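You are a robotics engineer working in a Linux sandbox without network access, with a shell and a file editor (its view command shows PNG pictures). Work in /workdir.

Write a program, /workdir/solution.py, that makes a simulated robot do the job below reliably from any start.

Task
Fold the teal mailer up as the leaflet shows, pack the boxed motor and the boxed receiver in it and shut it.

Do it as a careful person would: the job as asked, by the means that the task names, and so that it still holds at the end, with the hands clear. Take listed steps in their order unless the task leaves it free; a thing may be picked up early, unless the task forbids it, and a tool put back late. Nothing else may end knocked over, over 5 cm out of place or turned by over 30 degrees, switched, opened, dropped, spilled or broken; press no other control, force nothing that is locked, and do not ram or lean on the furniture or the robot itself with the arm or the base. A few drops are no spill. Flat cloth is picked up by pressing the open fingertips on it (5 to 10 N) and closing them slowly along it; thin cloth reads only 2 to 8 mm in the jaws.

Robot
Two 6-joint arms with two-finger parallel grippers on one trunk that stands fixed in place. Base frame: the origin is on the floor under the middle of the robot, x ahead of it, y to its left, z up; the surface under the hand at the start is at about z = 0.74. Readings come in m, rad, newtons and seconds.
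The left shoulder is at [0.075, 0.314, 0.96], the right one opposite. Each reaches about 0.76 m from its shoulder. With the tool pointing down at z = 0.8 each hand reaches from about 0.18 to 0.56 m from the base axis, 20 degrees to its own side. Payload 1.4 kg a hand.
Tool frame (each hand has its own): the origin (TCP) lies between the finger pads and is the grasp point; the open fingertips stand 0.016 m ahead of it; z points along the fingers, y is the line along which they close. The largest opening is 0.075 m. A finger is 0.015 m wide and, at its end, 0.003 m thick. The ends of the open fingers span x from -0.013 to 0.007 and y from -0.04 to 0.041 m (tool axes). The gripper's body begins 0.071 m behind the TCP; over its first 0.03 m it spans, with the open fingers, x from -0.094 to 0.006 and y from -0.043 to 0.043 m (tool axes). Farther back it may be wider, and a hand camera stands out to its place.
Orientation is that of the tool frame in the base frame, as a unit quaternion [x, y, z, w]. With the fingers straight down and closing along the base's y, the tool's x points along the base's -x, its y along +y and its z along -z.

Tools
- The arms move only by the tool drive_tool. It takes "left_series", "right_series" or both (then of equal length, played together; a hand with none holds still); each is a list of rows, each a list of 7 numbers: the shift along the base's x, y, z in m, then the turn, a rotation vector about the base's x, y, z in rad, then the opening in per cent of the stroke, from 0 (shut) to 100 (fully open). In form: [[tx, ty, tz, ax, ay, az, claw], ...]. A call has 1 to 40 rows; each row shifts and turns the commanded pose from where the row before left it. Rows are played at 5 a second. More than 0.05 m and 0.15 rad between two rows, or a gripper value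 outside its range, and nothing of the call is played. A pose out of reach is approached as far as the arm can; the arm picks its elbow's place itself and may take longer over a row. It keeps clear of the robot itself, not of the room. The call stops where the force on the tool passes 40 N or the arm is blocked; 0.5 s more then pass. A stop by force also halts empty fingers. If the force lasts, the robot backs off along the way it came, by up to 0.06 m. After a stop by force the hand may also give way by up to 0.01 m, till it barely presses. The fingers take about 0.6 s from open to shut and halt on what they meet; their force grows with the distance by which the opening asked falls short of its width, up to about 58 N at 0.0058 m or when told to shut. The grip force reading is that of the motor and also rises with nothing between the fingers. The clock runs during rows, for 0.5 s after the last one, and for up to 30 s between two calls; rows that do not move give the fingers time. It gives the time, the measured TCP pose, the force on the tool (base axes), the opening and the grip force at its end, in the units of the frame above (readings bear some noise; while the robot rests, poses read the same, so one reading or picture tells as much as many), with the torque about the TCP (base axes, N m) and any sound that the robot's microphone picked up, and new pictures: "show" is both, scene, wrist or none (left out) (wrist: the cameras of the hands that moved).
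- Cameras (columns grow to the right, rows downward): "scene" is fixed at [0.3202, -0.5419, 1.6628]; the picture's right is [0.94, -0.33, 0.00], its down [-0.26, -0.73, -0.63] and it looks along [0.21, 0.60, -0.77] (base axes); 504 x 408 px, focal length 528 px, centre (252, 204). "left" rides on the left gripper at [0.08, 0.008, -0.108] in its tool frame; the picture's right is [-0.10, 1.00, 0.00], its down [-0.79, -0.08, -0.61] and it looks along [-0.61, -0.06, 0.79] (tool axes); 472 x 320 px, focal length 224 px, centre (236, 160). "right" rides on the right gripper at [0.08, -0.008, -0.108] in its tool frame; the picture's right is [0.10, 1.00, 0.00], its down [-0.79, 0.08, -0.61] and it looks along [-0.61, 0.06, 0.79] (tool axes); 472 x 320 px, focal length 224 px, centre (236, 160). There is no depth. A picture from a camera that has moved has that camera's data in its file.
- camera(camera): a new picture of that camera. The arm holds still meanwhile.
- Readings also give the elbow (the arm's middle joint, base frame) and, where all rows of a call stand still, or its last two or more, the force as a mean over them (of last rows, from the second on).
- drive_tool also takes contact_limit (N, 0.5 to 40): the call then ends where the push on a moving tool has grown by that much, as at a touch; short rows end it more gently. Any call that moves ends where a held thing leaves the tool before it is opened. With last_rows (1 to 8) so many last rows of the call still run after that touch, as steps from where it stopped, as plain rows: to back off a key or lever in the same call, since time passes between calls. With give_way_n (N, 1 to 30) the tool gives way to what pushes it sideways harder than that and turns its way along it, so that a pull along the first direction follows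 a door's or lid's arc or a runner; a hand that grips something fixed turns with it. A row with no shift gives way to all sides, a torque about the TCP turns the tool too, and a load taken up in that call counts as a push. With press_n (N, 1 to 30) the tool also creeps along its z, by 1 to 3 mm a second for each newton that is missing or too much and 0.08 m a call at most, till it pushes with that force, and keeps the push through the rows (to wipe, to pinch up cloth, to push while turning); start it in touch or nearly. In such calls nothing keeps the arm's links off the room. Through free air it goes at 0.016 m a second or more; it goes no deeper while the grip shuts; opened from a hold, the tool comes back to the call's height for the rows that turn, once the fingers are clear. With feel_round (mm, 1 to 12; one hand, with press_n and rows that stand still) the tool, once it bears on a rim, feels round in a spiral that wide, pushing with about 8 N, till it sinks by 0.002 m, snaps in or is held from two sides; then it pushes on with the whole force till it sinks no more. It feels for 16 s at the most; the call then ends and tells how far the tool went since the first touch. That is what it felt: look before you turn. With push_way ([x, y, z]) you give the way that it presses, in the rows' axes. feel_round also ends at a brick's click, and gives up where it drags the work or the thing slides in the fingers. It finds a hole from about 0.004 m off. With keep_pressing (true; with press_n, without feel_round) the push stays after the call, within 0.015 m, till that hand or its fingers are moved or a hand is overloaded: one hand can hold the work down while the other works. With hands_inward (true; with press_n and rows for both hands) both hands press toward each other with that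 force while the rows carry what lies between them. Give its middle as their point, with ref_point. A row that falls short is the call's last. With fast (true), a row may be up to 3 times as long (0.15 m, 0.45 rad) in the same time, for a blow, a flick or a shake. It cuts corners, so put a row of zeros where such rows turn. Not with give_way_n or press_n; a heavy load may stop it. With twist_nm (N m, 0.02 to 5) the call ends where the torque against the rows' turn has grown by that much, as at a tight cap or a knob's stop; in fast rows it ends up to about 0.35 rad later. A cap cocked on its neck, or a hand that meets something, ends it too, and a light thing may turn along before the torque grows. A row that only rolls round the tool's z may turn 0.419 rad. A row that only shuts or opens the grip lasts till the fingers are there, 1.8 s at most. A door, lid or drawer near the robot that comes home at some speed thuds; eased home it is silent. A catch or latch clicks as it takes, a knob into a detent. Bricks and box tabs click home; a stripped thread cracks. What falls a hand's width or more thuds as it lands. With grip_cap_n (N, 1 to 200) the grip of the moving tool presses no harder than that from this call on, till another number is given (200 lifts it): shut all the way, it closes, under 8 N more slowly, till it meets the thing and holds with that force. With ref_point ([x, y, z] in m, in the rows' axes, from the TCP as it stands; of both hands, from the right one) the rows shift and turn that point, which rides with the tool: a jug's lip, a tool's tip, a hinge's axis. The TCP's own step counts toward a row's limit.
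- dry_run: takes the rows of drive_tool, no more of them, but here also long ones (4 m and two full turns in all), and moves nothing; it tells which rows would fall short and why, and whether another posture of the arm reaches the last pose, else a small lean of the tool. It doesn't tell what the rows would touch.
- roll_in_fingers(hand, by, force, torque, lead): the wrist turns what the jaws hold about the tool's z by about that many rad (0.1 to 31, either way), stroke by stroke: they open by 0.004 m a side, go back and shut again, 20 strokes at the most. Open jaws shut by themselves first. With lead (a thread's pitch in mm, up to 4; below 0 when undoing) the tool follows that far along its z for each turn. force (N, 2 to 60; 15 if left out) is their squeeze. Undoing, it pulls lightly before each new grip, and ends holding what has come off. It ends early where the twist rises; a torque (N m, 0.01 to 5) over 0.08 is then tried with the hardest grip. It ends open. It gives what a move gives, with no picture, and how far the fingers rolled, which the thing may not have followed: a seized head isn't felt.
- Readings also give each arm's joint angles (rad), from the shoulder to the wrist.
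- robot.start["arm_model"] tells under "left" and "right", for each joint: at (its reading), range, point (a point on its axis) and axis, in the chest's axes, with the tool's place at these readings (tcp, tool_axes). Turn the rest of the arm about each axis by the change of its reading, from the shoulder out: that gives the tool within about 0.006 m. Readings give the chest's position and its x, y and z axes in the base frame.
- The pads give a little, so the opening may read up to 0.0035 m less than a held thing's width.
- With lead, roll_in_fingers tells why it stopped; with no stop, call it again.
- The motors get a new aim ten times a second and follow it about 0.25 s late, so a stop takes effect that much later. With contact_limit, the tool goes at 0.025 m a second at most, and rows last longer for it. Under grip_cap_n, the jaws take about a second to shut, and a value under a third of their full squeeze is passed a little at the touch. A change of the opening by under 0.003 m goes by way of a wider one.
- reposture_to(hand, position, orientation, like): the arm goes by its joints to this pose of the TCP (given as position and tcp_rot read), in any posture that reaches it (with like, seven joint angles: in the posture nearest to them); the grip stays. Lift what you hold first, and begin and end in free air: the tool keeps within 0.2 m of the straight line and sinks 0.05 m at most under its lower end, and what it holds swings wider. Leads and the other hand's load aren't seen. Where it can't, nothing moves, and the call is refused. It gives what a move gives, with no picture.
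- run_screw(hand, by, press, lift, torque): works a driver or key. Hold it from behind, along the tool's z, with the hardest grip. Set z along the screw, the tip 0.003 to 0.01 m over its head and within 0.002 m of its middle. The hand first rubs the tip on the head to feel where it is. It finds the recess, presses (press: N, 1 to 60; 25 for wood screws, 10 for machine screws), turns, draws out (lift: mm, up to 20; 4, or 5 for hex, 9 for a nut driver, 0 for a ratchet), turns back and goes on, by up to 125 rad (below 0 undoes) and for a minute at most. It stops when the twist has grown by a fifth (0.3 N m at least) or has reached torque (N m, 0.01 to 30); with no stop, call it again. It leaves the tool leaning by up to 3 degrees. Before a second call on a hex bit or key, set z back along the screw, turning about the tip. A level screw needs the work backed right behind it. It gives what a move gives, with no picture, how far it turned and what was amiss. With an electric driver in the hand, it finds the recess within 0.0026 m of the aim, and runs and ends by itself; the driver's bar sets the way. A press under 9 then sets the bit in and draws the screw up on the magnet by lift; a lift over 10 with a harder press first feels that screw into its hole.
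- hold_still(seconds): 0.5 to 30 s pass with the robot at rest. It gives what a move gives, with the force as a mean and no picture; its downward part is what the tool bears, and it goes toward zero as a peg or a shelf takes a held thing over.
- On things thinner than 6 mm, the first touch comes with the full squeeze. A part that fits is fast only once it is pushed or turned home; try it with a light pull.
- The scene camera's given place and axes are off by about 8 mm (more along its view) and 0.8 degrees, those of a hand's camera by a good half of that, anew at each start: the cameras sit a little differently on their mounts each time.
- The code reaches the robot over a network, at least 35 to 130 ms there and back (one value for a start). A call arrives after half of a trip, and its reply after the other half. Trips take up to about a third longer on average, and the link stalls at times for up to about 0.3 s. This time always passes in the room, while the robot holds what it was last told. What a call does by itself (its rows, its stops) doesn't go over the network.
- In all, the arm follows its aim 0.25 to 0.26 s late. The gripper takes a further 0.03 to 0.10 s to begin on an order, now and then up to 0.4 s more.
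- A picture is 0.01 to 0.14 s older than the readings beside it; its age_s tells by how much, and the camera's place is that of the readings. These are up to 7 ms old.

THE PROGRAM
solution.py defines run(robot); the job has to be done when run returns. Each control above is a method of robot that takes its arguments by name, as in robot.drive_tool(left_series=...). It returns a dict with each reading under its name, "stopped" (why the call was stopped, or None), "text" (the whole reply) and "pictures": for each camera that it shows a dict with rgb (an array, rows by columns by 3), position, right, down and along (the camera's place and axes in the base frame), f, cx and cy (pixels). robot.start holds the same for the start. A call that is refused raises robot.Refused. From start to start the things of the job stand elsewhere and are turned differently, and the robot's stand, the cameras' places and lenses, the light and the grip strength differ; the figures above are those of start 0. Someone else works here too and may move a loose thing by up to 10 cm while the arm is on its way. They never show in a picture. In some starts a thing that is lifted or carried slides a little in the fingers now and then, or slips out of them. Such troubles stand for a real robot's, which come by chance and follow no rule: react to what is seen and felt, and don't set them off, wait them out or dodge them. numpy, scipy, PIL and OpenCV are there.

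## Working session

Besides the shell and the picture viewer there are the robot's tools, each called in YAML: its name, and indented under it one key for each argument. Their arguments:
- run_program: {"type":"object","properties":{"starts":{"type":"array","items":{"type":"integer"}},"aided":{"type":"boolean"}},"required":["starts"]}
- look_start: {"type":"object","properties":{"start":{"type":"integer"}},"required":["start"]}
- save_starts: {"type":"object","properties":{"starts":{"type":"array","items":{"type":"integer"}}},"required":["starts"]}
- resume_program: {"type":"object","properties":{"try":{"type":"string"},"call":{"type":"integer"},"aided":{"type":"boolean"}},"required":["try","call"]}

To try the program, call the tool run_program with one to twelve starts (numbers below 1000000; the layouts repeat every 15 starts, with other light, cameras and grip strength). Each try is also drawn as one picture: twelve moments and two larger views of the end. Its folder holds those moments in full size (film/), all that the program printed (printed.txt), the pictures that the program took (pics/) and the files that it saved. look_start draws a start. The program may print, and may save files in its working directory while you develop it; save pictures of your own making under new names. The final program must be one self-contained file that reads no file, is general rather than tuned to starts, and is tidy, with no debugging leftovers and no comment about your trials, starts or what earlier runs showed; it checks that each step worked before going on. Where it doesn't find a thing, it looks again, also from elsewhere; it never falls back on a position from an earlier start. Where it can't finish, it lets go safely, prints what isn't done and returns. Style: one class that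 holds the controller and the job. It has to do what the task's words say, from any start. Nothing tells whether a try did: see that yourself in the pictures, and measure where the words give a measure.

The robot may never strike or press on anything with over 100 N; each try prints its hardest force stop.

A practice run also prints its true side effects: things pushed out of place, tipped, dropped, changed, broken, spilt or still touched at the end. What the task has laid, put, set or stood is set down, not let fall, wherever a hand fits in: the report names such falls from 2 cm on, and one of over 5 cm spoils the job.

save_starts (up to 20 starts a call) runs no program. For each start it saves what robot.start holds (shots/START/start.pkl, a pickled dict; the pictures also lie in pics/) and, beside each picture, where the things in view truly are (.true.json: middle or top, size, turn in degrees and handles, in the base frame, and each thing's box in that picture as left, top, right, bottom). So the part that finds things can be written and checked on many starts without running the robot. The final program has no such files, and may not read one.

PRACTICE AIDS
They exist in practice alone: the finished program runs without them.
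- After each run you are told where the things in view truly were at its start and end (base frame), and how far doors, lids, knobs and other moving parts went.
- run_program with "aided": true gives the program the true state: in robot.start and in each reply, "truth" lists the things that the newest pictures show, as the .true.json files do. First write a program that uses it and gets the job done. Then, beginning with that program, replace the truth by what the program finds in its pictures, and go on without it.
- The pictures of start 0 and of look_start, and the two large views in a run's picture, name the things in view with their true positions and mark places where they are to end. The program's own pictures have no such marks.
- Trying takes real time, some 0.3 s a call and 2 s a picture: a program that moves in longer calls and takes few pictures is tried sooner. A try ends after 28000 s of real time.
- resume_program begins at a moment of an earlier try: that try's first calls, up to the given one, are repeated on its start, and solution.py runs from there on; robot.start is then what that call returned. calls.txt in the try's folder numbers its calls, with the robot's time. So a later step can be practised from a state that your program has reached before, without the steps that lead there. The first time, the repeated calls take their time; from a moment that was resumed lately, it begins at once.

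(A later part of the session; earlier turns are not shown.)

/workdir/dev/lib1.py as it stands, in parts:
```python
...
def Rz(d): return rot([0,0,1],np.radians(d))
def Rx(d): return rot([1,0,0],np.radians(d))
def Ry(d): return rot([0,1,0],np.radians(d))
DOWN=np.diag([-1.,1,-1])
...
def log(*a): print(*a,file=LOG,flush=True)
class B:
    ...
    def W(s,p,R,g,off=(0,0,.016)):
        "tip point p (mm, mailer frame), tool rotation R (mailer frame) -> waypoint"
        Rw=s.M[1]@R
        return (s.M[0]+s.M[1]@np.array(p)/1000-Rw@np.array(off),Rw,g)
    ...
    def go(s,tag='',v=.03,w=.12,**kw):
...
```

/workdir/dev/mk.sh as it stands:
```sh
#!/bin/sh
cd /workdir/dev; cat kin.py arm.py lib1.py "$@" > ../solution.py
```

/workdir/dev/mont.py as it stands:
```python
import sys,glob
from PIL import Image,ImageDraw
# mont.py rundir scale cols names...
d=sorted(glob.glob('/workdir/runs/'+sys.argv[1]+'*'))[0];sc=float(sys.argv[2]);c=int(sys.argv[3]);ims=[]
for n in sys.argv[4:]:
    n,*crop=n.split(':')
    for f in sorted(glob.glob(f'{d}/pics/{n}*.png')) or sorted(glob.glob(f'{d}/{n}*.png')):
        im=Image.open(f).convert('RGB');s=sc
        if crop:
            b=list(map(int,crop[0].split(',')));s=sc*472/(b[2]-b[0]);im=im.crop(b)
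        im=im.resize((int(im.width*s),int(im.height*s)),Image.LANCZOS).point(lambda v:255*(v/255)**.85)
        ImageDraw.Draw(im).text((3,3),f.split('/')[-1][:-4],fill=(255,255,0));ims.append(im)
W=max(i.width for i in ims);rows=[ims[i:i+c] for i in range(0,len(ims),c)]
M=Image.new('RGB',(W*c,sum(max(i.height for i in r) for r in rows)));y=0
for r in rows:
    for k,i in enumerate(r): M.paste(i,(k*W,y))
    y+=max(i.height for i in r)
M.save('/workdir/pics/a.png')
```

View /workdir/pics/a.png

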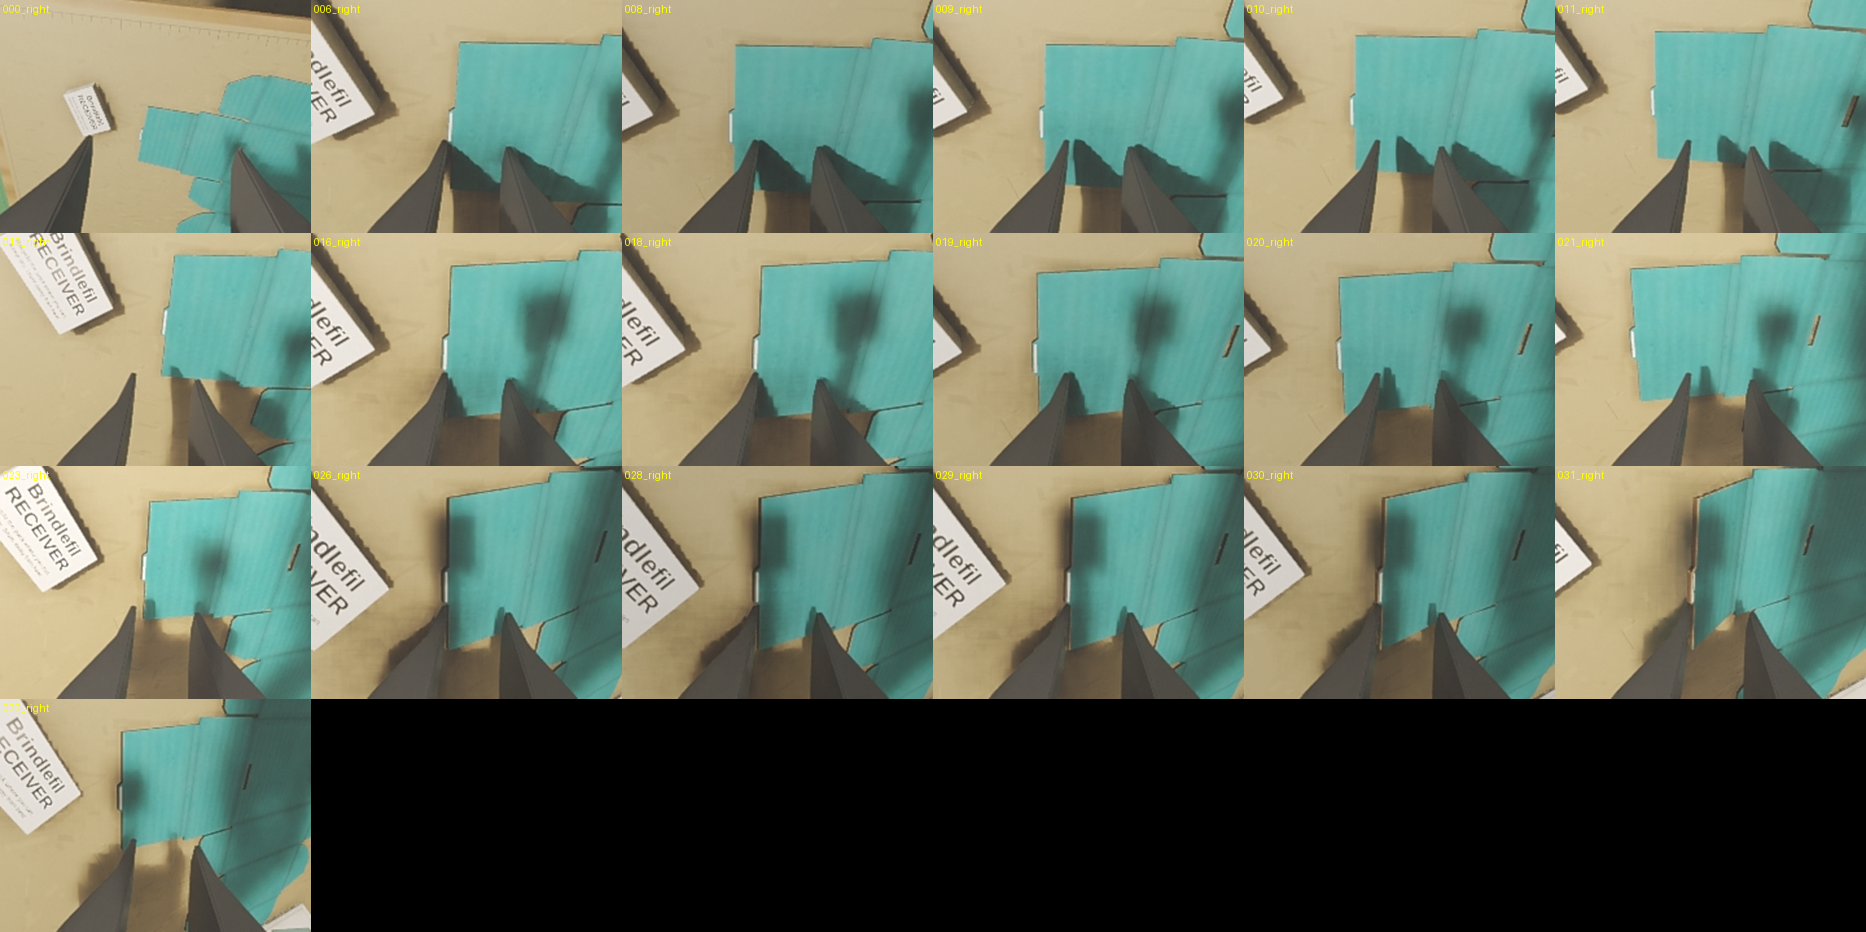

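```bash
cd /workdir/dev; cat > e4.py <<'E'
def run(robot):
    b=B(robot);W=b.W
    b.M=(np.array([.457,-.039,.74]),Rz(-96))
    D=Rz(90)@DOWN   # camera towards the front wall
    o=(0,-.015,.016)
    RR=Ry(40)@D
    b.cmd['right']=W([178,20,50],RR,40,o)[:2]
    for x,z in ((165,62),(150,72),(130,82),(110,85),(90,80)):
        b.go('lift',right=W([x,20,z],RR,40,o),v=.004,show='wrist')
    b.go('off',right=[W([150,20,80],RR,40,o),W([230,20,80],RR,40,o)],v=.01,show='both')
    b.o=robot.hold_still(seconds=10);b.go('wait',right=W([230,20,80],RR,40,o),show='both')
E
./mk.sh e4.py
```

```text
(no output)
```

resume_program:
  try: "runs/008_start3"
  call: 25
  aided: true

```text
start 3: the program ran to its end; ended at 66 s after 8 calls; force stops 0; side effects: mb box is still touched; picture: runs/009_start3/film.png
truly, at the start (base frame, m): teal mailer middle [0.452, -0.034, 0.741], turned -96.0 degrees; boxed motor middle [0.39, 0.242, 0.75], turned 45.0 degrees; teal mailer inside top [0.456, -0.034, 0.743], turned -96.0 degrees; boxed receiver middle [0.404, -0.3, 0.748], turned 23.0 degrees; teal mailer right front ear middle [0.371, -0.125, 0.741], turned to -0.0 degrees (shut 90.0, open 0.0); teal mailer right inner wall middle [0.434, -0.208, 0.741], turned to -0.0 degrees (shut 90.0, open 0.0); teal mailer right wall top middle [0.437, -0.177, 0.741], turned to -0.0 degrees (shut 90.0, open 0.0); teal mailer right outer wall middle [0.441, -0.145, 0.741], turned to -0.0 degrees (shut 90.0, open 0.0); teal mailer left front ear middle [0.39, 0.072, 0.741], turned to -0.0 degrees (shut 90.0, open 0.0); teal mailer front wall middle [0.379, -0.026, 0.741], turned to 0.0 degrees (shut 90.0, open 0.0); teal mailer right back ear middle [0.513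, -0.139, 0.741], turned to 0.0 degrees (shut 90.0, open 0.0); teal mailer left outer wall middle [0.462, 0.078, 0.741], turned to -0.0 degrees (shut 90.0, open 0.0); teal mailer left wall top middle [0.466, 0.11, 0.741], turned to -0.0 degrees (shut 90.0, open 0.0); teal mailer left inner wall middle [0.469, 0.14, 0.741], turned to -0.0 degrees (shut 90.0, open 0.0); teal mailer back wall middle [0.524, -0.041, 0.741], turned to -0.0 degrees (shut 90.0, open 0.0); teal mailer right lid wing middle [0.586, -0.14, 0.741], turned to 0.0 degrees (shut 90.0, open 0.0)
truly, at the end (base frame, m): teal mailer middle [0.457, -0.04, 0.741], turned -96.0 degrees; boxed motor middle [0.39, 0.242, 0.75], turned 45.0 degrees; teal mailer inside top [0.461, -0.04, 0.743], turned -96.0 degrees; boxed receiver middle [0.404, -0.3, 0.748], turned 23.0 degrees; teal mailer left outer wall middle [0.469, 0.072, 0.742], turned to 0.2 degrees (shut 90.0, open 0.0); teal mailer back wall middle [0.53, -0.047, 0.741], turned to 0.0 degrees (shut 90.0, open 0.0); teal mailer front wall middle [0.385, -0.032, 0.742], turned to 0.1 degrees (shut 90.0, open 0.0); teal mailer left back ear middle [0.539, 0.051, 0.742], turned to 0.0 degrees (shut 90.0, open 0.0); teal mailer left front ear middle [0.397, 0.066, 0.742], turned to 0.0 degrees (shut 90.0, open 0.0); teal mailer left wall top middle [0.473, 0.103, 0.742], turned to -0.0 degrees (shut 90.0, open 0.0); teal mailer right inner wall middle [0.439, -0.213, 0.742], turned to 0.8 degrees (shut 90.0, open 0.0); teal mailer right wall top middle [0.442, -0.183, 0.742], turned to 0.8 degrees (shut 90.0, open 0.0); teal mailer left inner wall middle [0.476, 0.134, 0.742], turned to -0.0 degrees (shut 90.0, open 0.0); teal mailer right outer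 wall middle [0.446, -0.151, 0.742], turned to 0.0 degrees (shut 90.0, open 0.0); teal mailer lid middle [0.601, -0.055, 0.742], turned to -0.0 degrees (shut 90.0, open 0.0); teal mailer left lid wing middle [0.61, 0.037, 0.742], turned to 0.0 degrees (shut 90.0, open 0.0)
truly, parts that move: teal mailer right front ear turns from 90 (shut) to 0 (open) degrees: -0 at the start, -0 to -0 on the way, -0 at the end; teal mailer right inner wall turns from 90 (shut) to 0 (open) degrees: -0 at the start, -0.2 to 8.5 on the way, 0.8 at the end; teal mailer right wall top turns from 90 (shut) to 0 (open) degrees: -0 at the start, -0.2 to 9.2 on the way, 0.8 at the end; teal mailer right outer wall turns from 90 (shut) to 0 (open) degrees: -0 at the start, -0 to 9.8 on the way, 0 at the end; teal mailer left front ear turns from 90 (shut) to 0 (open) degrees: -0 at the start, -0 to -0 on the way, 0 at the end; teal mailer front wall turns from 90 (shut) to 0 (open) degrees: 0 at the start, 0 to 0.1 on the way, 0.1 at the end; teal mailer right back ear turns from 90 (shut) to 0 (open) degrees: 0 at the start, 0 to 0 on the way, 0 at the end; teal mailer left outer wall turns from 90 (shut) to 0 (open) degrees: -0 at the start, -0 to 0.2 on the way, 0.2 at the end
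```

```bash
cd /workdir/runs/009*; cut -c1-160 log.txt; python3 /workdir/dev/mont.py 009 0.8 4 '0[0-9][0-9]_right'
```

```text
   M [0.457, -0.039, 0.741] -96.0 0 {'riw': 1, 'rwt': 1}
1 lift t=43.9 r tip=[153.4  12.   61.6] err=[-0.3 -7.9 -9.9] rerr=[-0.6  0.7 -0.1] F=[-0.   1.3 -0.9] w=0.0301 
   M [0.457, -0.039, 0.741] -96.0 0 {'riw': 1, 'rwt': 1}
2 lift t=45.5 r tip=[139.2  11.9  73.3] err=[ 0.6 -8.  -8.2] rerr=[-0.5  0.7 -0.1] F=[ 0.8 -0.1 -1.1] w=0.0301 
   M [0.457, -0.039, 0.741] -96.0 0 {'riw': 1, 'rwt': 1}
3 lift t=47.3 r tip=[117.6   8.6  82.8] err=[ -1.  -11.1  -8.8] rerr=[-0.2  1.4  0.1] F=[ 0.7 -2.1 -1.4] w=0.0301 
   M [0.457, -0.039, 0.741] -96.0 0 {'riw': 1, 'rwt': 1}
4 lift t=49.0 r tip=[97.9  8.2 88. ] err=[ -0.6 -11.4  -6.6] rerr=[0.  1.4 0.1] F=[ 1.1 -0.2 -3. ] w=0.0301 
   M [0.457, -0.039, 0.741] -96.0 0 {'riw': 1, 'rwt': 1}
5 lift t=50.8 r tip=[77.  10.4 89.6] err=[-1.4 -9.5 -0.1] rerr=[0.3 0.4 0.1] F=[ 0.1 -2.5 -0.5] w=0.0301 
   M [0.457, -0.039, 0.741] -96.0 0 {'riw': 1, 'rwt': 1}
6 off t=54.2 r tip=[213.9  12.7  93.7] err=[-4.7 -7.4  4.2] rerr=[-0.6 -0.4  0. ] F=[-0.5 -4.4 -0.1] w=0.0301 
   M [0.457, -0.039, 0.741] -96.0 0 {'riw': 1, 'rwt': 1}
7 wait t=65.6 r tip=[214.6  13.5  94.1] err=[-4.1 -6.6  4.6] rerr=[-0.6 -0.5 -0. ] F=[-1.8 -2.3  0.6] w=0.0301 
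   M [0.457, -0.04, 0.741] -96.0 0 {'riw': 1, 'rwt': 1}
```

View /workdir/pics/a.png

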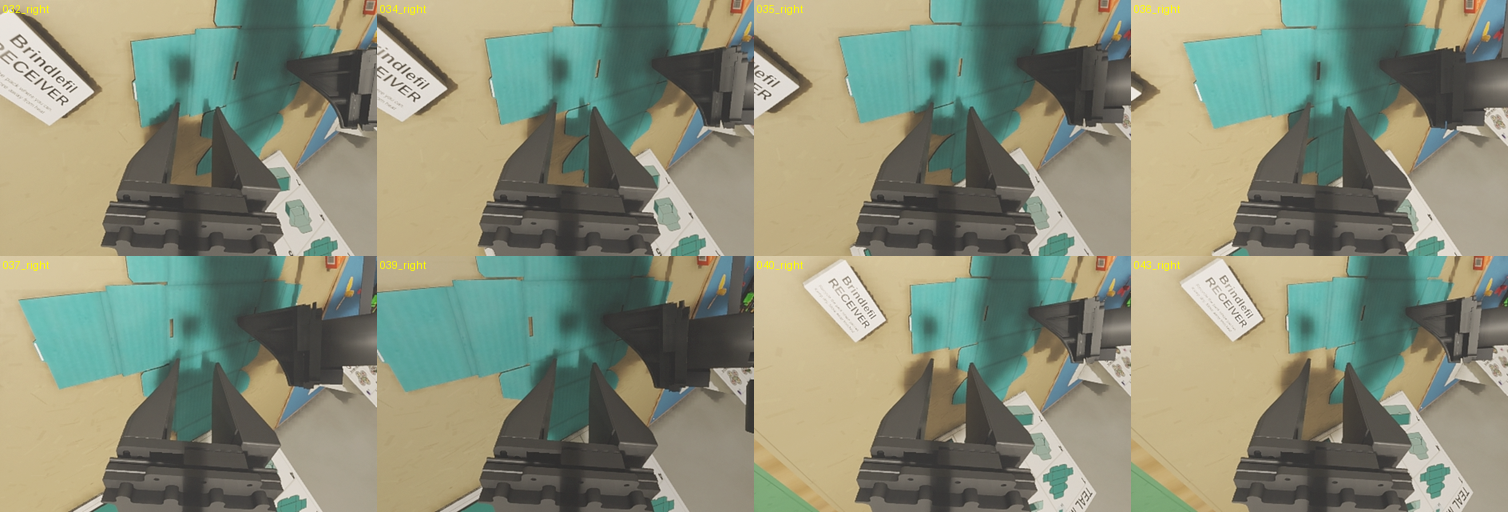

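```bash
cd /workdir/dev; python3 -c "
import numpy as np
np.set_printoptions(precision=3,suppress=True,linewidth=200)
L=[l.split() for l in open('../runs/008_start3/joints.txt')]
for h in 'lr':
    A=np.array([[float(x) for x in l[1:]] for l in L if l[0]==h])
    for k,a in enumerate(A): print(h,'dq',(a[:6]-A[k-1,:6]).round(2),'err',(a[6:12]*1000).round(0),'tau',a[12:].round(2))
    if len(A)>5:
        for j in range(6): print(j,np.polyfit(A[:,6+j],A[:,12+j],1))
" | tail -24
```

```text
r dq [ 0.02 -0.02 -0.02  0.05  0.    0.02] err [  2. -13. -14.   7. -12.   5.] tau [ 0.2   0.78  0.57  0.08  0.04 -0.07]
r dq [-0.11 -0.04  0.01  0.03 -0.01 -0.11] err [ -6. -23.  15.   2. -10.  -8.] tau [ 0.34 -0.1  -0.25 -0.2  -0.1   0.06]
r dq [-0.08  0.07  0.09 -0.18 -0.26 -0.09] err [ -1.  10.   8.  -7. -10.   1.] tau [-0.12 -0.64 -0.43 -0.01 -0.05  0.06]
r dq [ 0.    0.02  0.01 -0.04  0.    0.  ] err [ -1.  19.   2.  -7. -10.   1.] tau [-0.03 -1.29 -0.89 -0.11 -0.1   0.08]
r dq [ 0.05  0.   -0.01 -0.01  0.05  0.07] err [ 23.  16.   9. -29. -54.  15.] tau [-1.35 -1.    0.01  0.51  0.51 -0.1 ]
r dq [ 0.   -0.   -0.    0.01  0.    0.  ] err [ 23. -12.   4.   4. -54.  15.] tau [-1.39 -0.14 -0.32 -0.25  0.59 -0.17]
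r dq [ 0.02 -0.02  0.    0.02 -0.04  0.  ] err [  5. -17.  -2.  11. -14.  11.] tau [-0.03  0.38  0.52  0.23  0.15 -0.07]
r dq [ 0.   -0.03 -0.    0.04 -0.    0.01] err [  7. -13. -12.   4. -11.   8.] tau [-0.2   0.62 -0.31 -0.63  0.31 -0.12]
r dq [ 0.02 -0.02 -0.02  0.04  0.    0.02] err [  5. -16.  -9.   6. -10.   8.] tau [ 0.11  0.57  0.37 -0.01  0.12 -0.04]
r dq [-0.11 -0.02 -0.01  0.08 -0.01 -0.12] err [ -3. -12. -11.  12.  -8.  -6.] tau [ 0.36 -0.13 -0.57 -0.44 -0.13  0.11]
r dq [-0.07  0.13  0.02 -0.13 -0.26 -0.08] err [ -2.  20.  -2.  -2. -10.  -8.] tau [ 0.25 -0.42  0.09  0.33 -0.2   0.16]
r dq [ 0.    0.03  0.   -0.03  0.   -0.  ] err [ -2.  28.  -0. -12. -10.  -6.] tau [ 0.49 -0.82  0.43  0.76 -0.39  0.16]
r dq [ 0.03 -0.01  0.   -0.03  0.02  0.07] err [ 41.  13.  26. -53. -28.  19.] tau [-3.34 -2.86 -2.03 -0.32  0.54 -0.12]
r dq [ 0.01 -0.01  0.01 -0.    0.02  0.  ] err [ 33. -10.  17. -14. -45.  19.] tau [-2.82 -1.41 -1.71 -0.73  0.69 -0.15]
r dq [ 0.   -0.02  0.01  0.01  0.01  0.  ] err [ 29. -12.   5.   7. -56.  17.] tau [-2.44 -0.1  -1.39 -1.1   0.92 -0.26]
r dq [ 0.01 -0.02 -0.    0.02  0.    0.  ] err [ 29. -17.   2.  14. -56.  23.] tau [-2.03  0.14 -0.06 -0.16  0.83 -0.29]
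r dq [ 0.01 -0.04 -0.    0.03  0.    0.02] err [ 31. -12.  -3.  14. -55.  25.] tau [-2.    0.31  0.17 -0.08  0.89 -0.32]
r dq [-0.09  0.   -0.06  0.16 -0.04 -0.13] err [ -2.  -4.  -7.   5. -17.  -5.] tau [ 0.59  0.56  0.86  0.42  0.07 -0.  ]
0 [-79.186   0.173]
1 [-28.07  -0.2 ]
2 [-59.018  -0.127]
3 [-3.642  0.006]
4 [-17.388  -0.179]
5 [-11.693   0.024]
```

```bash
cd /workdir/dev; cat > e5.py <<'E'
def run(robot):
    b=B(robot);W=b.W
    D=Rz(90)@DOWN   # camera towards the front wall
    RL=Rx(22)@Ry(-20)@D
    b.go('app',left=[W([-30,0,120],RL,0),W([-30,0,15],RL,0)],right=[W([215,20,120],D,40)])
    b.go('hold',left=W([-35,-5,-25],RL,0),v=.005)
    for tilt,skew in ((20,15),(20,-15),(35,15),(35,-15),(50,15),(50,-15),(50,0),(65,15),(65,0),(65,-15)):
        RR=Ry(tilt)@D@Ry(skew)
        o=(-.007*np.sign(skew),-.015,.016)
        log('=====',tilt,skew)
        dz=tilt*.13-6
        b.go('down',right=[W([213,24,25],RR,40,o,),W([213,24,12],RR,40,o)+(3,),W([213,24,dz-2],RR,40,o)+(4,)],v=.02)
        b.go('push',right=W([186,24,dz],RR,40,o),v=.004,show='wrist')
        b.go('lift',right=W([186,24,dz+28],RR,40,o),v=.004,show='wrist')
        b.go('off',right=W([220,24,30],RR,40,o),v=.02)
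E
./mk.sh e5.py
```

```text
(no output)
```

run_program:
  starts: [3]
  aided: true

```text
start 3: the program ran to its end; ended at 83 s after 42 calls; force stops 0; side effects: mb box is still touched; picture: runs/010_start3/film.png
truly, at the start (base frame, m): teal mailer middle [0.452, -0.034, 0.741], turned -96.0 degrees; boxed motor middle [0.39, 0.242, 0.75], turned 45.0 degrees; teal mailer inside top [0.456, -0.034, 0.743], turned -96.0 degrees; boxed receiver middle [0.404, -0.3, 0.748], turned 23.0 degrees; teal mailer right front ear middle [0.371, -0.125, 0.741], turned to -0.0 degrees (shut 90.0, open 0.0); teal mailer right inner wall middle [0.434, -0.208, 0.741], turned to -0.0 degrees (shut 90.0, open 0.0); teal mailer right wall top middle [0.437, -0.177, 0.741], turned to -0.0 degrees (shut 90.0, open 0.0); teal mailer right outer wall middle [0.441, -0.145, 0.741], turned to -0.0 degrees (shut 90.0, open 0.0); teal mailer left front ear middle [0.39, 0.072, 0.741], turned to -0.0 degrees (shut 90.0, open 0.0); teal mailer front wall middle [0.379, -0.026, 0.741], turned to 0.0 degrees (shut 90.0, open 0.0); teal mailer right back ear middle [0.513, -0.139, 0.741], turned to 0.0 degrees (shut 90.0, open 0.0); teal mailer left outer wall middle [0.462, 0.078, 0.741], turned to -0.0 degrees (shut 90.0, open 0.0); teal mailer left wall top middle [0.466, 0.11, 0.741], turned to -0.0 degrees (shut 90.0, open 0.0); teal mailer left inner wall middle [0.469, 0.14, 0.741], turned to -0.0 degrees (shut 90.0, open 0.0); teal mailer back wall middle [0.524, -0.041, 0.741], turned to -0.0 degrees (shut 90.0, open 0.0); teal mailer right lid wing middle [0.586, -0.14, 0.741], turned to 0.0 degrees (shut 90.0, open 0.0)
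truly, at the end (base frame, m): teal mailer middle [0.457, -0.039, 0.741], turned -97.0 degrees; boxed motor middle [0.39, 0.242, 0.75], turned 45.0 degrees; boxed receiver middle [0.404, -0.3, 0.748], turned 23.0 degrees; teal mailer left outer wall middle [0.469, 0.072, 0.741], turned to 0.0 degrees (shut 90.0, open 0.0); teal mailer right inner wall middle [0.436, -0.213, 0.742], turned to 0.8 degrees (shut 90.0, open 0.0); teal mailer front wall middle [0.384, -0.031, 0.742], turned to 0.1 degrees (shut 90.0, open 0.0); teal mailer back wall middle [0.529, -0.047, 0.742], turned to 0.0 degrees (shut 90.0, open 0.0); teal mailer right wall top middle [0.44, -0.182, 0.742], turned to 0.6 degrees (shut 90.0, open 0.0); teal mailer left front ear middle [0.397, 0.068, 0.742], turned to 0.0 degrees (shut 90.0, open 0.0); teal mailer left back ear middle [0.539, 0.051, 0.742], turned to 0.0 degrees (shut 90.0, open 0.0); teal mailer left wall top middle [0.473, 0.104, 0.742], turned to -0.0 degrees (shut 90.0, open 0.0); teal mailer right outer wall middle [0.444, -0.15, 0.741], turned to 0.0 degrees (shut 90.0, open 0.0); teal mailer right back ear middle [0.516, -0.146, 0.742], turned to 0.0 degrees (shut 90.0, open 0.0); teal mailer left inner wall middle [0.477, 0.135, 0.742], turned to -0.0 degrees (shut 90.0, open 0.0); teal mailer lid middle [0.6, -0.056, 0.742], turned to -0.0 degrees (shut 90.0, open 0.0); teal mailer left lid wing middle [0.61, 0.036, 0.742], turned to 0.0 degrees (shut 90.0, open 0.0)
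truly, parts that move: teal mailer right front ear turns from 90 (shut) to 0 (open) degrees: -0 at the start, -0 to -0 on the way, 0 at the end; teal mailer right inner wall turns from 90 (shut) to 0 (open) degrees: -0 at the start, -0 to 3.8 on the way, 0.8 at the end; teal mailer right wall top turns from 90 (shut) to 0 (open) degrees: -0 at the start, -0 to 4.4 on the way, 0.6 at the end; teal mailer right outer wall turns from 90 (shut) to 0 (open) degrees: -0 at the start, -0 to 7.9 on the way, 0 at the end; teal mailer left front ear turns from 90 (shut) to 0 (open) degrees: -0 at the start, -0 to -0 on the way, 0 at the end; teal mailer front wall turns from 90 (shut) to 0 (open) degrees: 0 at the start, 0 to 0.1 on the way, 0.1 at the end; teal mailer right back ear turns from 90 (shut) to 0 (open) degrees: 0 at the start, 0 to 0 on the way, 0 at the end; teal mailer left outer wall turns from 90 (shut) to 0 (open) degrees: -0 at the start, -0 to 0.1 on the way, 0 at the end
```

```bash
cd /workdir/runs/010*; grep -v " off " log.txt | sed 's/ t=[0-9.]*//; s/rerr=[^]]*]//; s/w=0.0[0-9]*//' | cut -c1-160; python3 /workdir/dev/mont.py 010 0.6 6 '0[0-9][0-9]_right:140,70,300,190'
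```

```text
   M [0.452, -0.034, 0.741] -96.0 0 {}
1 app l tip=[-30.8   4.1  22.8] err=[-0.7  3.9  7.8]  F=[-1.2 -1.9  1.1]  
1 app r tip=[214.4  18.8 123. ] err=[-0.5 -1.3  3. ]  F=[-0.2 -3.7 -1. ]  
2 hold l tip=[-26.4   5.6   8.5] err=[ 8.  10.2 33.2]  F=[-1.9 -1.4 11.1]  
===== 20 15
3 down r tip=[199.6  20.1   7.4] err=[-0.   2.7  6. ]  F=[0.5 1.2 1.8]  
4 push r tip=[187.9  17.9   6.9] err=[14.8  0.6  3.6]  F=[ 3.5 -6.1  0.9]  
   M [0.455, -0.037, 0.741] -96.0 0 {}
5 lift r tip=[186.5  18.3  22.1] err=[13.4  1.  -9.2]  F=[ 3.3  1.7 -0.3]  
   M [0.455, -0.037, 0.741] -96.0 0 {'riw': 3, 'row': 4, 'rwt': 3}
===== 20 -15
7 down r tip=[198.9  34.3  11.2] err=[-0.5  3.4  9.6]  F=[ 0.6 -1.2  5.7]  
8 push r tip=[195.2  34.1   9.5] err=[21.8  3.1  6.3]  F=[ 6.7 -4.1  7.2]  
   M [0.455, -0.037, 0.741] -96.0 0 {'riw': 1, 'rwt': 1}
9 lift r tip=[187.2  32.3  22.8] err=[14.   1.5 -8.5]  F=[ 3.6  0.3 -2.2]  
   M [0.455, -0.037, 0.741] -96.0 0 {'riw': 2, 'row': 4, 'rwt': 2}
===== 35 15
11 down r tip=[202.5  15.8  12.9] err=[ 0.7 -1.4  6.3]  F=[ 0.4 -4.5  2.2]  
12 push r tip=[193.   17.1  13. ] err=[18.  -0.1  4.5]  F=[6.  2.6 4.4]  
   M [0.455, -0.037, 0.741] -96.0 0 {'riw': 1, 'rwt': 1}
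13 lift r tip=[177.7  15.   28.8] err=[ 2.8 -2.1 -7.8]  F=[-0.3 -0.7 -0.8]  
   M [0.455, -0.037, 0.741] -96.0 0 {'riw': 1}
===== 35 -15
15 down r tip=[201.4  34.   17.5] err=[-0.3  3.1 10.8]  F=[ 1.4 -0.3  4. ]  
16 push r tip=[196.9  34.1  16.6] err=[21.7  3.2  8.2]  F=[ 8.9 -1.4  8.5]  
   M [0.455, -0.037, 0.741] -96.0 0 {}
17 lift r tip=[192.   34.9  26.7] err=[16.5  3.9 -9.5]  F=[ 4.2  1.1 -1.7]  
   M [0.455, -0.037, 0.741] -96.0 0 {'riw': 2, 'row': 3, 'rwt': 2}
===== 50 15
19 down r tip=[205.9  16.   17.1] err=[ 1.1 -1.2  6. ]  F=[-0.5 -2.5  1.6]  
20 push r tip=[197.3  17.9  17.2] err=[19.5  0.6  4.2]  F=[8.2 3.4 2.9]  
   M [0.455, -0.037, 0.741] -96.0 0 {'riw': 1, 'rwt': 1}
21 lift r tip=[196.   17.5  29.3] err=[ 17.8   0.2 -11.4]  F=[ 5.7  2.  -2. ]  
   M [0.455, -0.037, 0.741] -96.0 0 {'riw': 4, 'row': 3, 'rwt': 4}
===== 50 -15
23 down r tip=[205.7  32.8  22.3] err=[ 1.   1.9 11. ]  F=[ 1.9 -0.1  3.3]  
24 push r tip=[198.8  35.5  22.3] err=[20.8  4.2  9.2]  F=[10.5 -0.6  7.2]  
   M [0.456, -0.037, 0.741] -96.0 0 {'riw': 1}
25 lift r tip=[197.2  37.4  31.3] err=[18.7  6.  -9.3]  F=[ 6.   1.7 -1.5]  
   M [0.456, -0.037, 0.741] -95.0 0 {'riw': 2, 'row': 2, 'rwt': 3}
===== 50 0
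27 down r tip=[206.2  22.8  18.6] err=[ 2.9 -1.2  8.6]  F=[ 0.4 -4.2  4.4]  
28 push r tip=[192.8  28.2  19.2] err=[16.3  3.9  7.4]  F=[3.8 1.1 0.2]  
   M [0.457, -0.037, 0.741] -95.0 0 {'riw': 1, 'row': 2, 'rwt': 2}
29 lift r tip=[184.3  25.9  31.7] err=[ 7.8  1.7 -8.1]  F=[ 0.5  0.6 -1.5]  
   M [0.457, -0.037, 0.741] -95.0 0 {'riw': 4, 'row': 8, 'rwt': 4}
===== 65 15
   UNREACH right [ 0.45   -0.2573  0.7859] [-0.2152  1.4755  0.6478  1.5359  0.5706 -0.6797] 0.05413409398656251
   UNREACH right [ 0.45   -0.2573  0.7816] [-0.2152  1.4877  0.6408  1.5359  0.5706 -0.6797] 0.05268216977012567
   UNREACH right [ 0.45   -0.2573  0.7772] [-0.2152  1.5005  0.6326  1.5359  0.5706 -0.6797] 0.051416770975791365
   UNREACH right [ 0.45   -0.2573  0.7729] [-0.2152  1.5138  0.6232  1.5359  0.5706 -0.6797] 0.05034620602946044
   UNREACH right [ 0.45   -0.2573  0.77  ] [-0.2152  1.523   0.6162  1.5359  0.5706 -0.6797] 0.04974675942628306
   UNREACH right [ 0.45   -0.2573  0.7671] [-0.2152  1.5325  0.6085  1.5359  0.5706 -0.6797] 0.04924374935867326
   UNREACH right [ 0.45   -0.2573  0.7642] [-0.2152  1.5423  0.6002  1.5359  0.5706 -0.6797] 0.04884300605744479
   UNREACH right [ 0.45   -0.2573  0.7613] [-0.2152  1.5523  0.5911  1.5359  0.5706 -0.6797] 0.0485517920025012
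31 down r tip=[210.2  22.2  38.3] err=[ 1.7  4.1 24.4]  F=[-1.1 -0.7  0. ]  
    ['right hand out of reach, approached as far as the arm can: row 4 (row 4: joint 4 at its end (1 is at the shoulder); short by 0.002 m and 0.052 rad)']
   UNREACH right [ 0.4504 -0.2535  0.7616] [-0.2071  1.5369  0.6231  1.5359  0.5653 -0.6682] 0.041244765683517086
   UNREACH right [ 0.4508 -0.2497  0.7619] [-0.1989  1.5233  0.6505  1.5359  0.5601 -0.6566] 0.034643056931948836
   UNREACH right [ 0.4512 -0.2458  0.7622] [-0.1908  1.5111  0.6746  1.5359  0.5549 -0.6447] 0.02854431091854139
   UNREACH right [ 0.4516 -0.242   0.7625] [-0.1826  1.5     0.6962  1.5359  0.5498 -0.6327] 0.02282565952553873
   UNREACH right [ 0.452  -0.2381  0.7628] [-0.1744  1.4897  0.7157  1.5359  0.5447 -0.6204] 0.017405773953872248
   UNREACH right [ 0.4524 -0.2343  0.7631] [-0.1662  1.48    0.7335  1.5359  0.5397 -0.6078] 0.012227467273218386
   UNREACH right [ 0.4528 -0.2305  0.7633] [-0.158   1.471   0.7498  1.5359  0.5347 -0.5951] 0.007248690638239772
32 push r tip=[184.7  15.   38. ] err=[ 3.2 -2.7 21.8]  F=[ 1.4  4.9 -1.4]  
   M [0.456, -0.039, 0.741] -97.0 0 {'riw': 1}
   UNREACH right [ 0.4528 -0.2305  0.7673] [-0.158   1.4588  0.7585  1.5359  0.5347 -0.5951] 0.008201936321846817
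   UNREACH right [ 0.4528 -0.2305  0.7713] [-0.158   1.4469  0.7665  1.5359  0.5347 -0.5951] 0.009252261407265188
   UNREACH right [ 0.4528 -0.2305  0.7753] [-0.158   1.4353  0.7739  1.5359  0.5347 -0.5951] 0.010396901062322845
   UNREACH right [ 0.4528 -0.2305  0.7793] [-0.158   1.4239  0.7807  1.5359  0.5347 -0.5951] 0.011633633436127439
   UNREACH right [ 0.4528 -0.2305  0.7833] [-0.158   1.4129  0.7868  1.5359  0.5347 -0.5951] 0.012960718999224366
   UNREACH right [ 0.4528 -0.2305  0.7873] [-0.158   1.4021  0.7924  1.5359  0.5347 -0.5951] 0.01437685468032157
   UNREACH right [ 0.4528 -0.2305  0.7913] [-0.158   1.3915  0.7974  1.5359  0.5347 -0.5951] 0.01588114005722978
33 lift r tip=[183.7  16.3  63.8] err=[ 2.2 -1.5 19.7]  F=[ 2.   6.6 -2.9]  
   M [0.456, -0.039, 0.741] -97.0 0 {'riw': 1}
   UNREACH right [ 0.4511 -0.2474  0.7911] [-0.1941  1.4308  0.7198  1.5359  0.557  -0.6496] 0.03933689135203071
   UNREACH right [ 0.4493 -0.2643  0.7909] [-0.2299  1.4907  0.5905  1.5359  0.5803 -0.6998] 0.07069979949155422
    ['right hand out of reach, approached as far as the arm can: row 2 (row 2: joint 4 at its end (1 is at the shoulder); short by 0.016 m and 0.0 rad)']
===== 65 0
35 down r tip=[192.   23.3  43.6] err=[-15.   -1.4  30.2]  F=[-0.1 -0.6  0.7]  
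36 push r tip=[168.   20.4  36.6] err=[-12.   -4.3  21.3]  F=[ 1.2  3.1 -2. ]  
   M [0.456, -0.039, 0.741] -97.0 0 {'riw': 1}
37 lift r tip=[168.4  21.3  62.6] err=[-11.6  -3.4  19.3]  F=[ 0.8  2.1 -2.1]  
   M [0.456, -0.039, 0.741] -97.0 0 {'riw': 1}
===== 65 -15
39 down r tip=[192.4  30.3  45.6] err=[-16.2  -1.1  31.2]  F=[-0.3 -0.2  2. ]  
40 push r tip=[169.   29.4  43.3] err=[-12.7  -2.1  26.8]  F=[ 1.6  2.1 -1.3]  
   M [0.456, -0.039, 0.741] -97.0 0 {'riw': 1}
41 lift r tip=[167.4  27.   67.6] err=[-14.2  -4.4  23.2]  F=[ 1.2  2.4 -2.9]  
   M [0.457, -0.039, 0.741] -97.0 0 {'riw': 1}
```

View /workdir/pics/a.png

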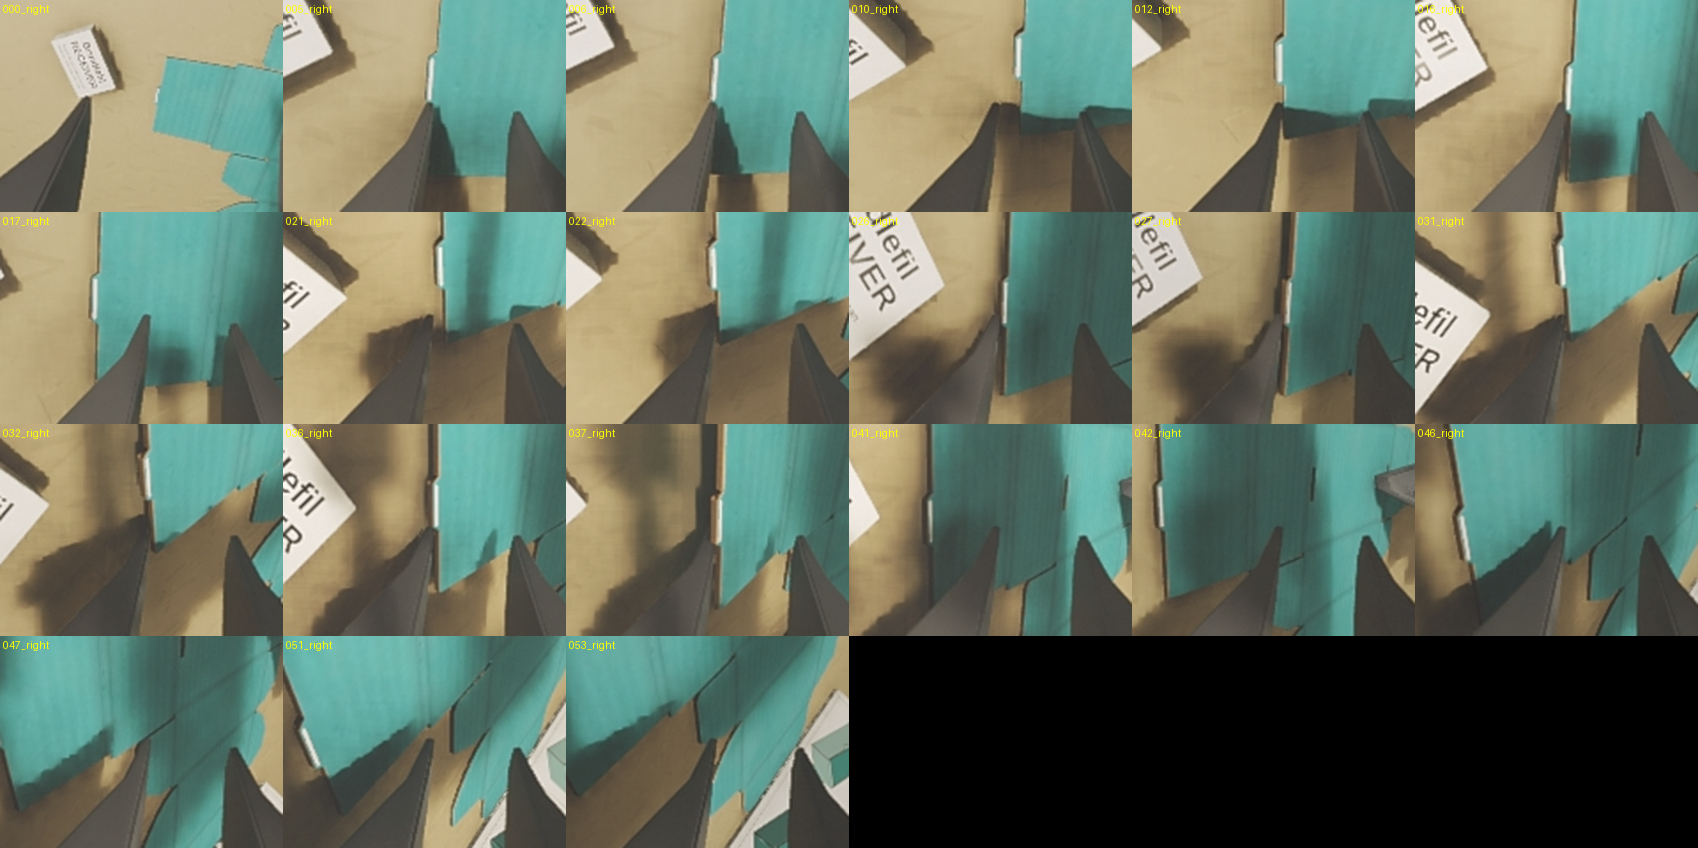

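```bash
cd /workdir/dev; sed -i 's/ t={s.o\[.time_s.\]}//; s/ rerr={[^}]*}//' lib1.py; cat > e5.py <<'E'
def run(robot):
    b=B(robot);W=b.W
    b.M=(np.array([.457,-.037,.74]),Rz(-95))
    D=Rz(90)@DOWN   # camera towards the front wall
    RR=Ry(50)@D;o=(0,-.015,.016)
    b.go('push',right=W([170,20,4],RR,40,o),v=.004,show='wrist')
    def arc(a,r=85): 
        t=np.radians(a);return W([82+r*np.cos(t),15,8+r*np.sin(t)],RR,40,o)
    for a0,a1 in ((10,40),(40,70),(70,100)):
        b.go('lift',right=[arc(a) for a in range(a0,a1+1,10)],v=.008,show='both')
    b.go('off',right=[W([150,20,90],RR,40,o),W([200,20,90],RR,40,o)],v=.005,show='both')
    b.o=robot.hold_still(seconds=10);b.go('wait',right=W([200,20,90],RR,40,o),show='both')
E
./mk.sh e5.py
```

```text
(no output)
```

resume_program:
  try: "runs/010_start3"
  call: 28
  aided: true

```text
start 3: the program ran to its end; ended at 84 s after 7 calls; force stops 0; side effects: mb box is still touched; picture: runs/011_start3/film.png
truly, at the start (base frame, m): teal mailer middle [0.452, -0.034, 0.741], turned -96.0 degrees; boxed motor middle [0.39, 0.242, 0.75], turned 45.0 degrees; teal mailer inside top [0.456, -0.034, 0.743], turned -96.0 degrees; boxed receiver middle [0.404, -0.3, 0.748], turned 23.0 degrees; teal mailer right front ear middle [0.371, -0.125, 0.741], turned to -0.0 degrees (shut 90.0, open 0.0); teal mailer right inner wall middle [0.434, -0.208, 0.741], turned to -0.0 degrees (shut 90.0, open 0.0); teal mailer right wall top middle [0.437, -0.177, 0.741], turned to -0.0 degrees (shut 90.0, open 0.0); teal mailer right outer wall middle [0.441, -0.145, 0.741], turned to -0.0 degrees (shut 90.0, open 0.0); teal mailer left front ear middle [0.39, 0.072, 0.741], turned to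 -0.0 degrees (shut 90.0, open 0.0); teal mailer front wall middle [0.379, -0.026, 0.741], turned to 0.0 degrees (shut 90.0, open 0.0); teal mailer right back ear middle [0.513, -0.139, 0.741], turned to 0.0 degrees (shut 90.0, open 0.0); teal mailer left outer wall middle [0.462, 0.078, 0.741], turned to -0.0 degrees (shut 90.0, open 0.0); teal mailer left wall top middle [0.466, 0.11, 0.741], turned to -0.0 degrees (shut 90.0, open 0.0); teal mailer left inner wall middle [0.469, 0.14, 0.741], turned to -0.0 degrees (shut 90.0, open 0.0); teal mailer back wall middle [0.524, -0.041, 0.741], turned to -0.0 degrees (shut 90.0, open 0.0); teal mailer right lid wing middle [0.586, -0.14, 0.741], turned to 0.0 degrees (shut 90.0, open 0.0)
truly, at the end (base frame, m): teal mailer middle [0.457, -0.038, 0.741], turned -96.0 degrees; boxed motor middle [0.39, 0.242, 0.75], turned 45.0 degrees; teal mailer inside top [0.461, -0.038, 0.743], turned -96.0 degrees; boxed receiver middle [0.404, -0.3, 0.748], turned 23.0 degrees; teal mailer right inner wall middle [0.443, -0.175, 0.814], turned to -4.6 degrees (shut 90.0, open 0.0); teal mailer left outer wall middle [0.468, 0.074, 0.742], turned to 0.1 degrees (shut 90.0, open 0.0); teal mailer right wall top middle [0.445, -0.156, 0.791], turned to -0.2 degrees (shut 90.0, open 0.0); teal mailer front wall middle [0.384, -0.03, 0.742], turned to 0.1 degrees (shut 90.0, open 0.0); teal mailer back wall middle [0.53, -0.045, 0.741], turned to 0.0 degrees (shut 90.0, open 0.0); teal mailer left front ear middle [0.396, 0.068, 0.742], turned to 0.0 degrees (shut 90.0, open 0.0); teal mailer left back ear middle [0.538, 0.054, 0.742], turned to 0.0 degrees (shut 90.0, open 0.0); teal mailer left wall top middle [0.471, 0.106,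 0.742], turned to -0.0 degrees (shut 90.0, open 0.0); teal mailer right outer wall middle [0.447, -0.137, 0.765], turned to 54.3 degrees (shut 90.0, open 0.0); teal mailer left inner wall middle [0.474, 0.136, 0.742], turned to -0.0 degrees (shut 90.0, open 0.0); teal mailer right back ear middle [0.518, -0.143, 0.742], turned to 0.0 degrees (shut 90.0, open 0.0); teal mailer lid middle [0.601, -0.052, 0.742], turned to -0.0 degrees (shut 90.0, open 0.0)
truly, parts that move: teal mailer right front ear turns from 90 (shut) to 0 (open) degrees: -0 at the start, -0 to -0 on the way, 0 at the end; teal mailer right inner wall turns from 90 (shut) to 0 (open) degrees: -0 at the start, -17.4 to 5.1 on the way, -4.6 at the end; teal mailer right wall top turns from 90 (shut) to 0 (open) degrees: -0 at the start, -11.5 to 5.8 on the way, -0.2 at the end; teal mailer right outer wall turns from 90 (shut) to 0 (open) degrees: -0 at the start, -0 to 108.4 on the way, 54.3 at the end; teal mailer left front ear turns from 90 (shut) to 0 (open) degrees: -0 at the start, -0 to -0 on the way, 0 at the end; teal mailer front wall turns from 90 (shut) to 0 (open) degrees: 0 at the start, 0 to 0.1 on the way, 0.1 at the end; teal mailer right back ear turns from 90 (shut) to 0 (open) degrees: 0 at the start, 0 to 0 on the way, 0 at the end; teal mailer left outer wall turns from 90 (shut) to 0 (open) degrees: -0 at the start, -0 to 0.1 on the way, 0.1 at the end
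```

```bash
cd /workdir/runs/011*; cut -c1-160 log.txt; python3 /workdir/dev/mont.py 011 0.8 4 '0[0-9][0-9]_right'
```

```text
   M [0.457, -0.037, 0.741] -95.0 0 {'riw': 2, 'row': 3, 'rwt': 2}
1 push r tip=[158.   21.1  19.1] err=[-2.4  1.   3.6] F=[ 3.4 -3.5  5.6] w=0.0304 
   M [0.457, -0.037, 0.741] -95.0 0 {'riw': 5, 'row': 10, 'rwt': 6}
2 lift r tip=[128.3  13.2  60.4] err=[ -9.2  -1.7 -13.7] F=[ 1.2  4.7 -2.3] w=0.0305 
   M [0.457, -0.037, 0.741] -96.0 0 {'riw': 2, 'row': 38, 'rwt': 4}
3 lift r tip=[93.4 10.9 85.3] err=[ -8.1  -3.9 -14. ] F=[ 1.1  1.2 -1.9] w=0.0305 
   M [0.457, -0.037, 0.741] -96.0 0 {'row': 74, 'rwt': 2}
4 lift r tip=[56.5 10.  85.7] err=[ -1.4  -4.8 -17.1] F=[ 3.2 -0.6 -1.4] w=0.03 
   M [0.457, -0.037, 0.741] -96.0 0 {'riw': -17, 'row': 108, 'rwt': -12}
5 off r tip=[177.6  14.2  96. ] err=[-12.8  -5.5  -5.5] F=[-1.1 -1.3  0. ] w=0.0296 
   M [0.457, -0.037, 0.741] -96.0 0 {'riw': -5, 'row': 54}
6 wait r tip=[178.6  14.6  96.4] err=[-11.8  -5.1  -5.1] F=[-1.5 -2.8  0.8] w=0.0296 
   M [0.457, -0.038, 0.741] -96.0 0 {'riw': -5, 'row': 54}
```

View /workdir/pics/a.png

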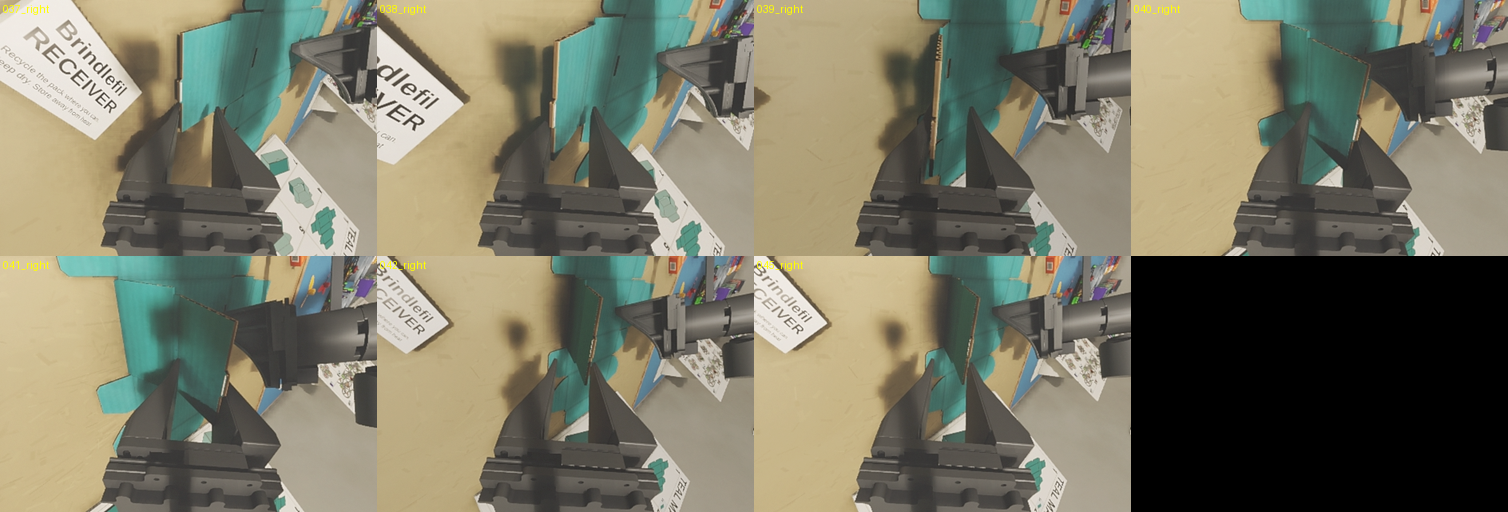

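```bash
cd /workdir/dev; tail -3 ../runs/011*/calls.txt; cat > e5.py <<'E'
def run(robot):
    b=B(robot);W=b.W
    b.M=(np.array([.457,-.037,.74]),Rz(-95))
    D=Rz(90)@DOWN   # camera towards the front wall
    RR=Ry(50)@D
    def arc(a,r=45,R=RR): 
        t=np.radians(a);return W([82+r*np.cos(t),10,4+r*np.sin(t)],R,0)
    b.go('off',right=[W([215,20,90],RR,40),W([180,10,30],RR,0)],v=.01,show='wrist')
    for a1 in (70,90,110,130):
        RR=Ry(50)@D
        b.go('fold',right=[arc(a) for a in range(30,a1+1,10)],v=.008,show='wrist')
        b.go('back',right=[arc(a) for a in range(a1,29,-10)]+[arc(25,80)],v=.008,show='wrist')
    b.o=robot.hold_still(seconds=20);b.go('wait',right=arc(25,80),show='both')
E
./mk.sh e5.py
```

```text
33 72.5 s drive_tool
34 83.0 s hold_still
35 83.8 s drive_tool
```

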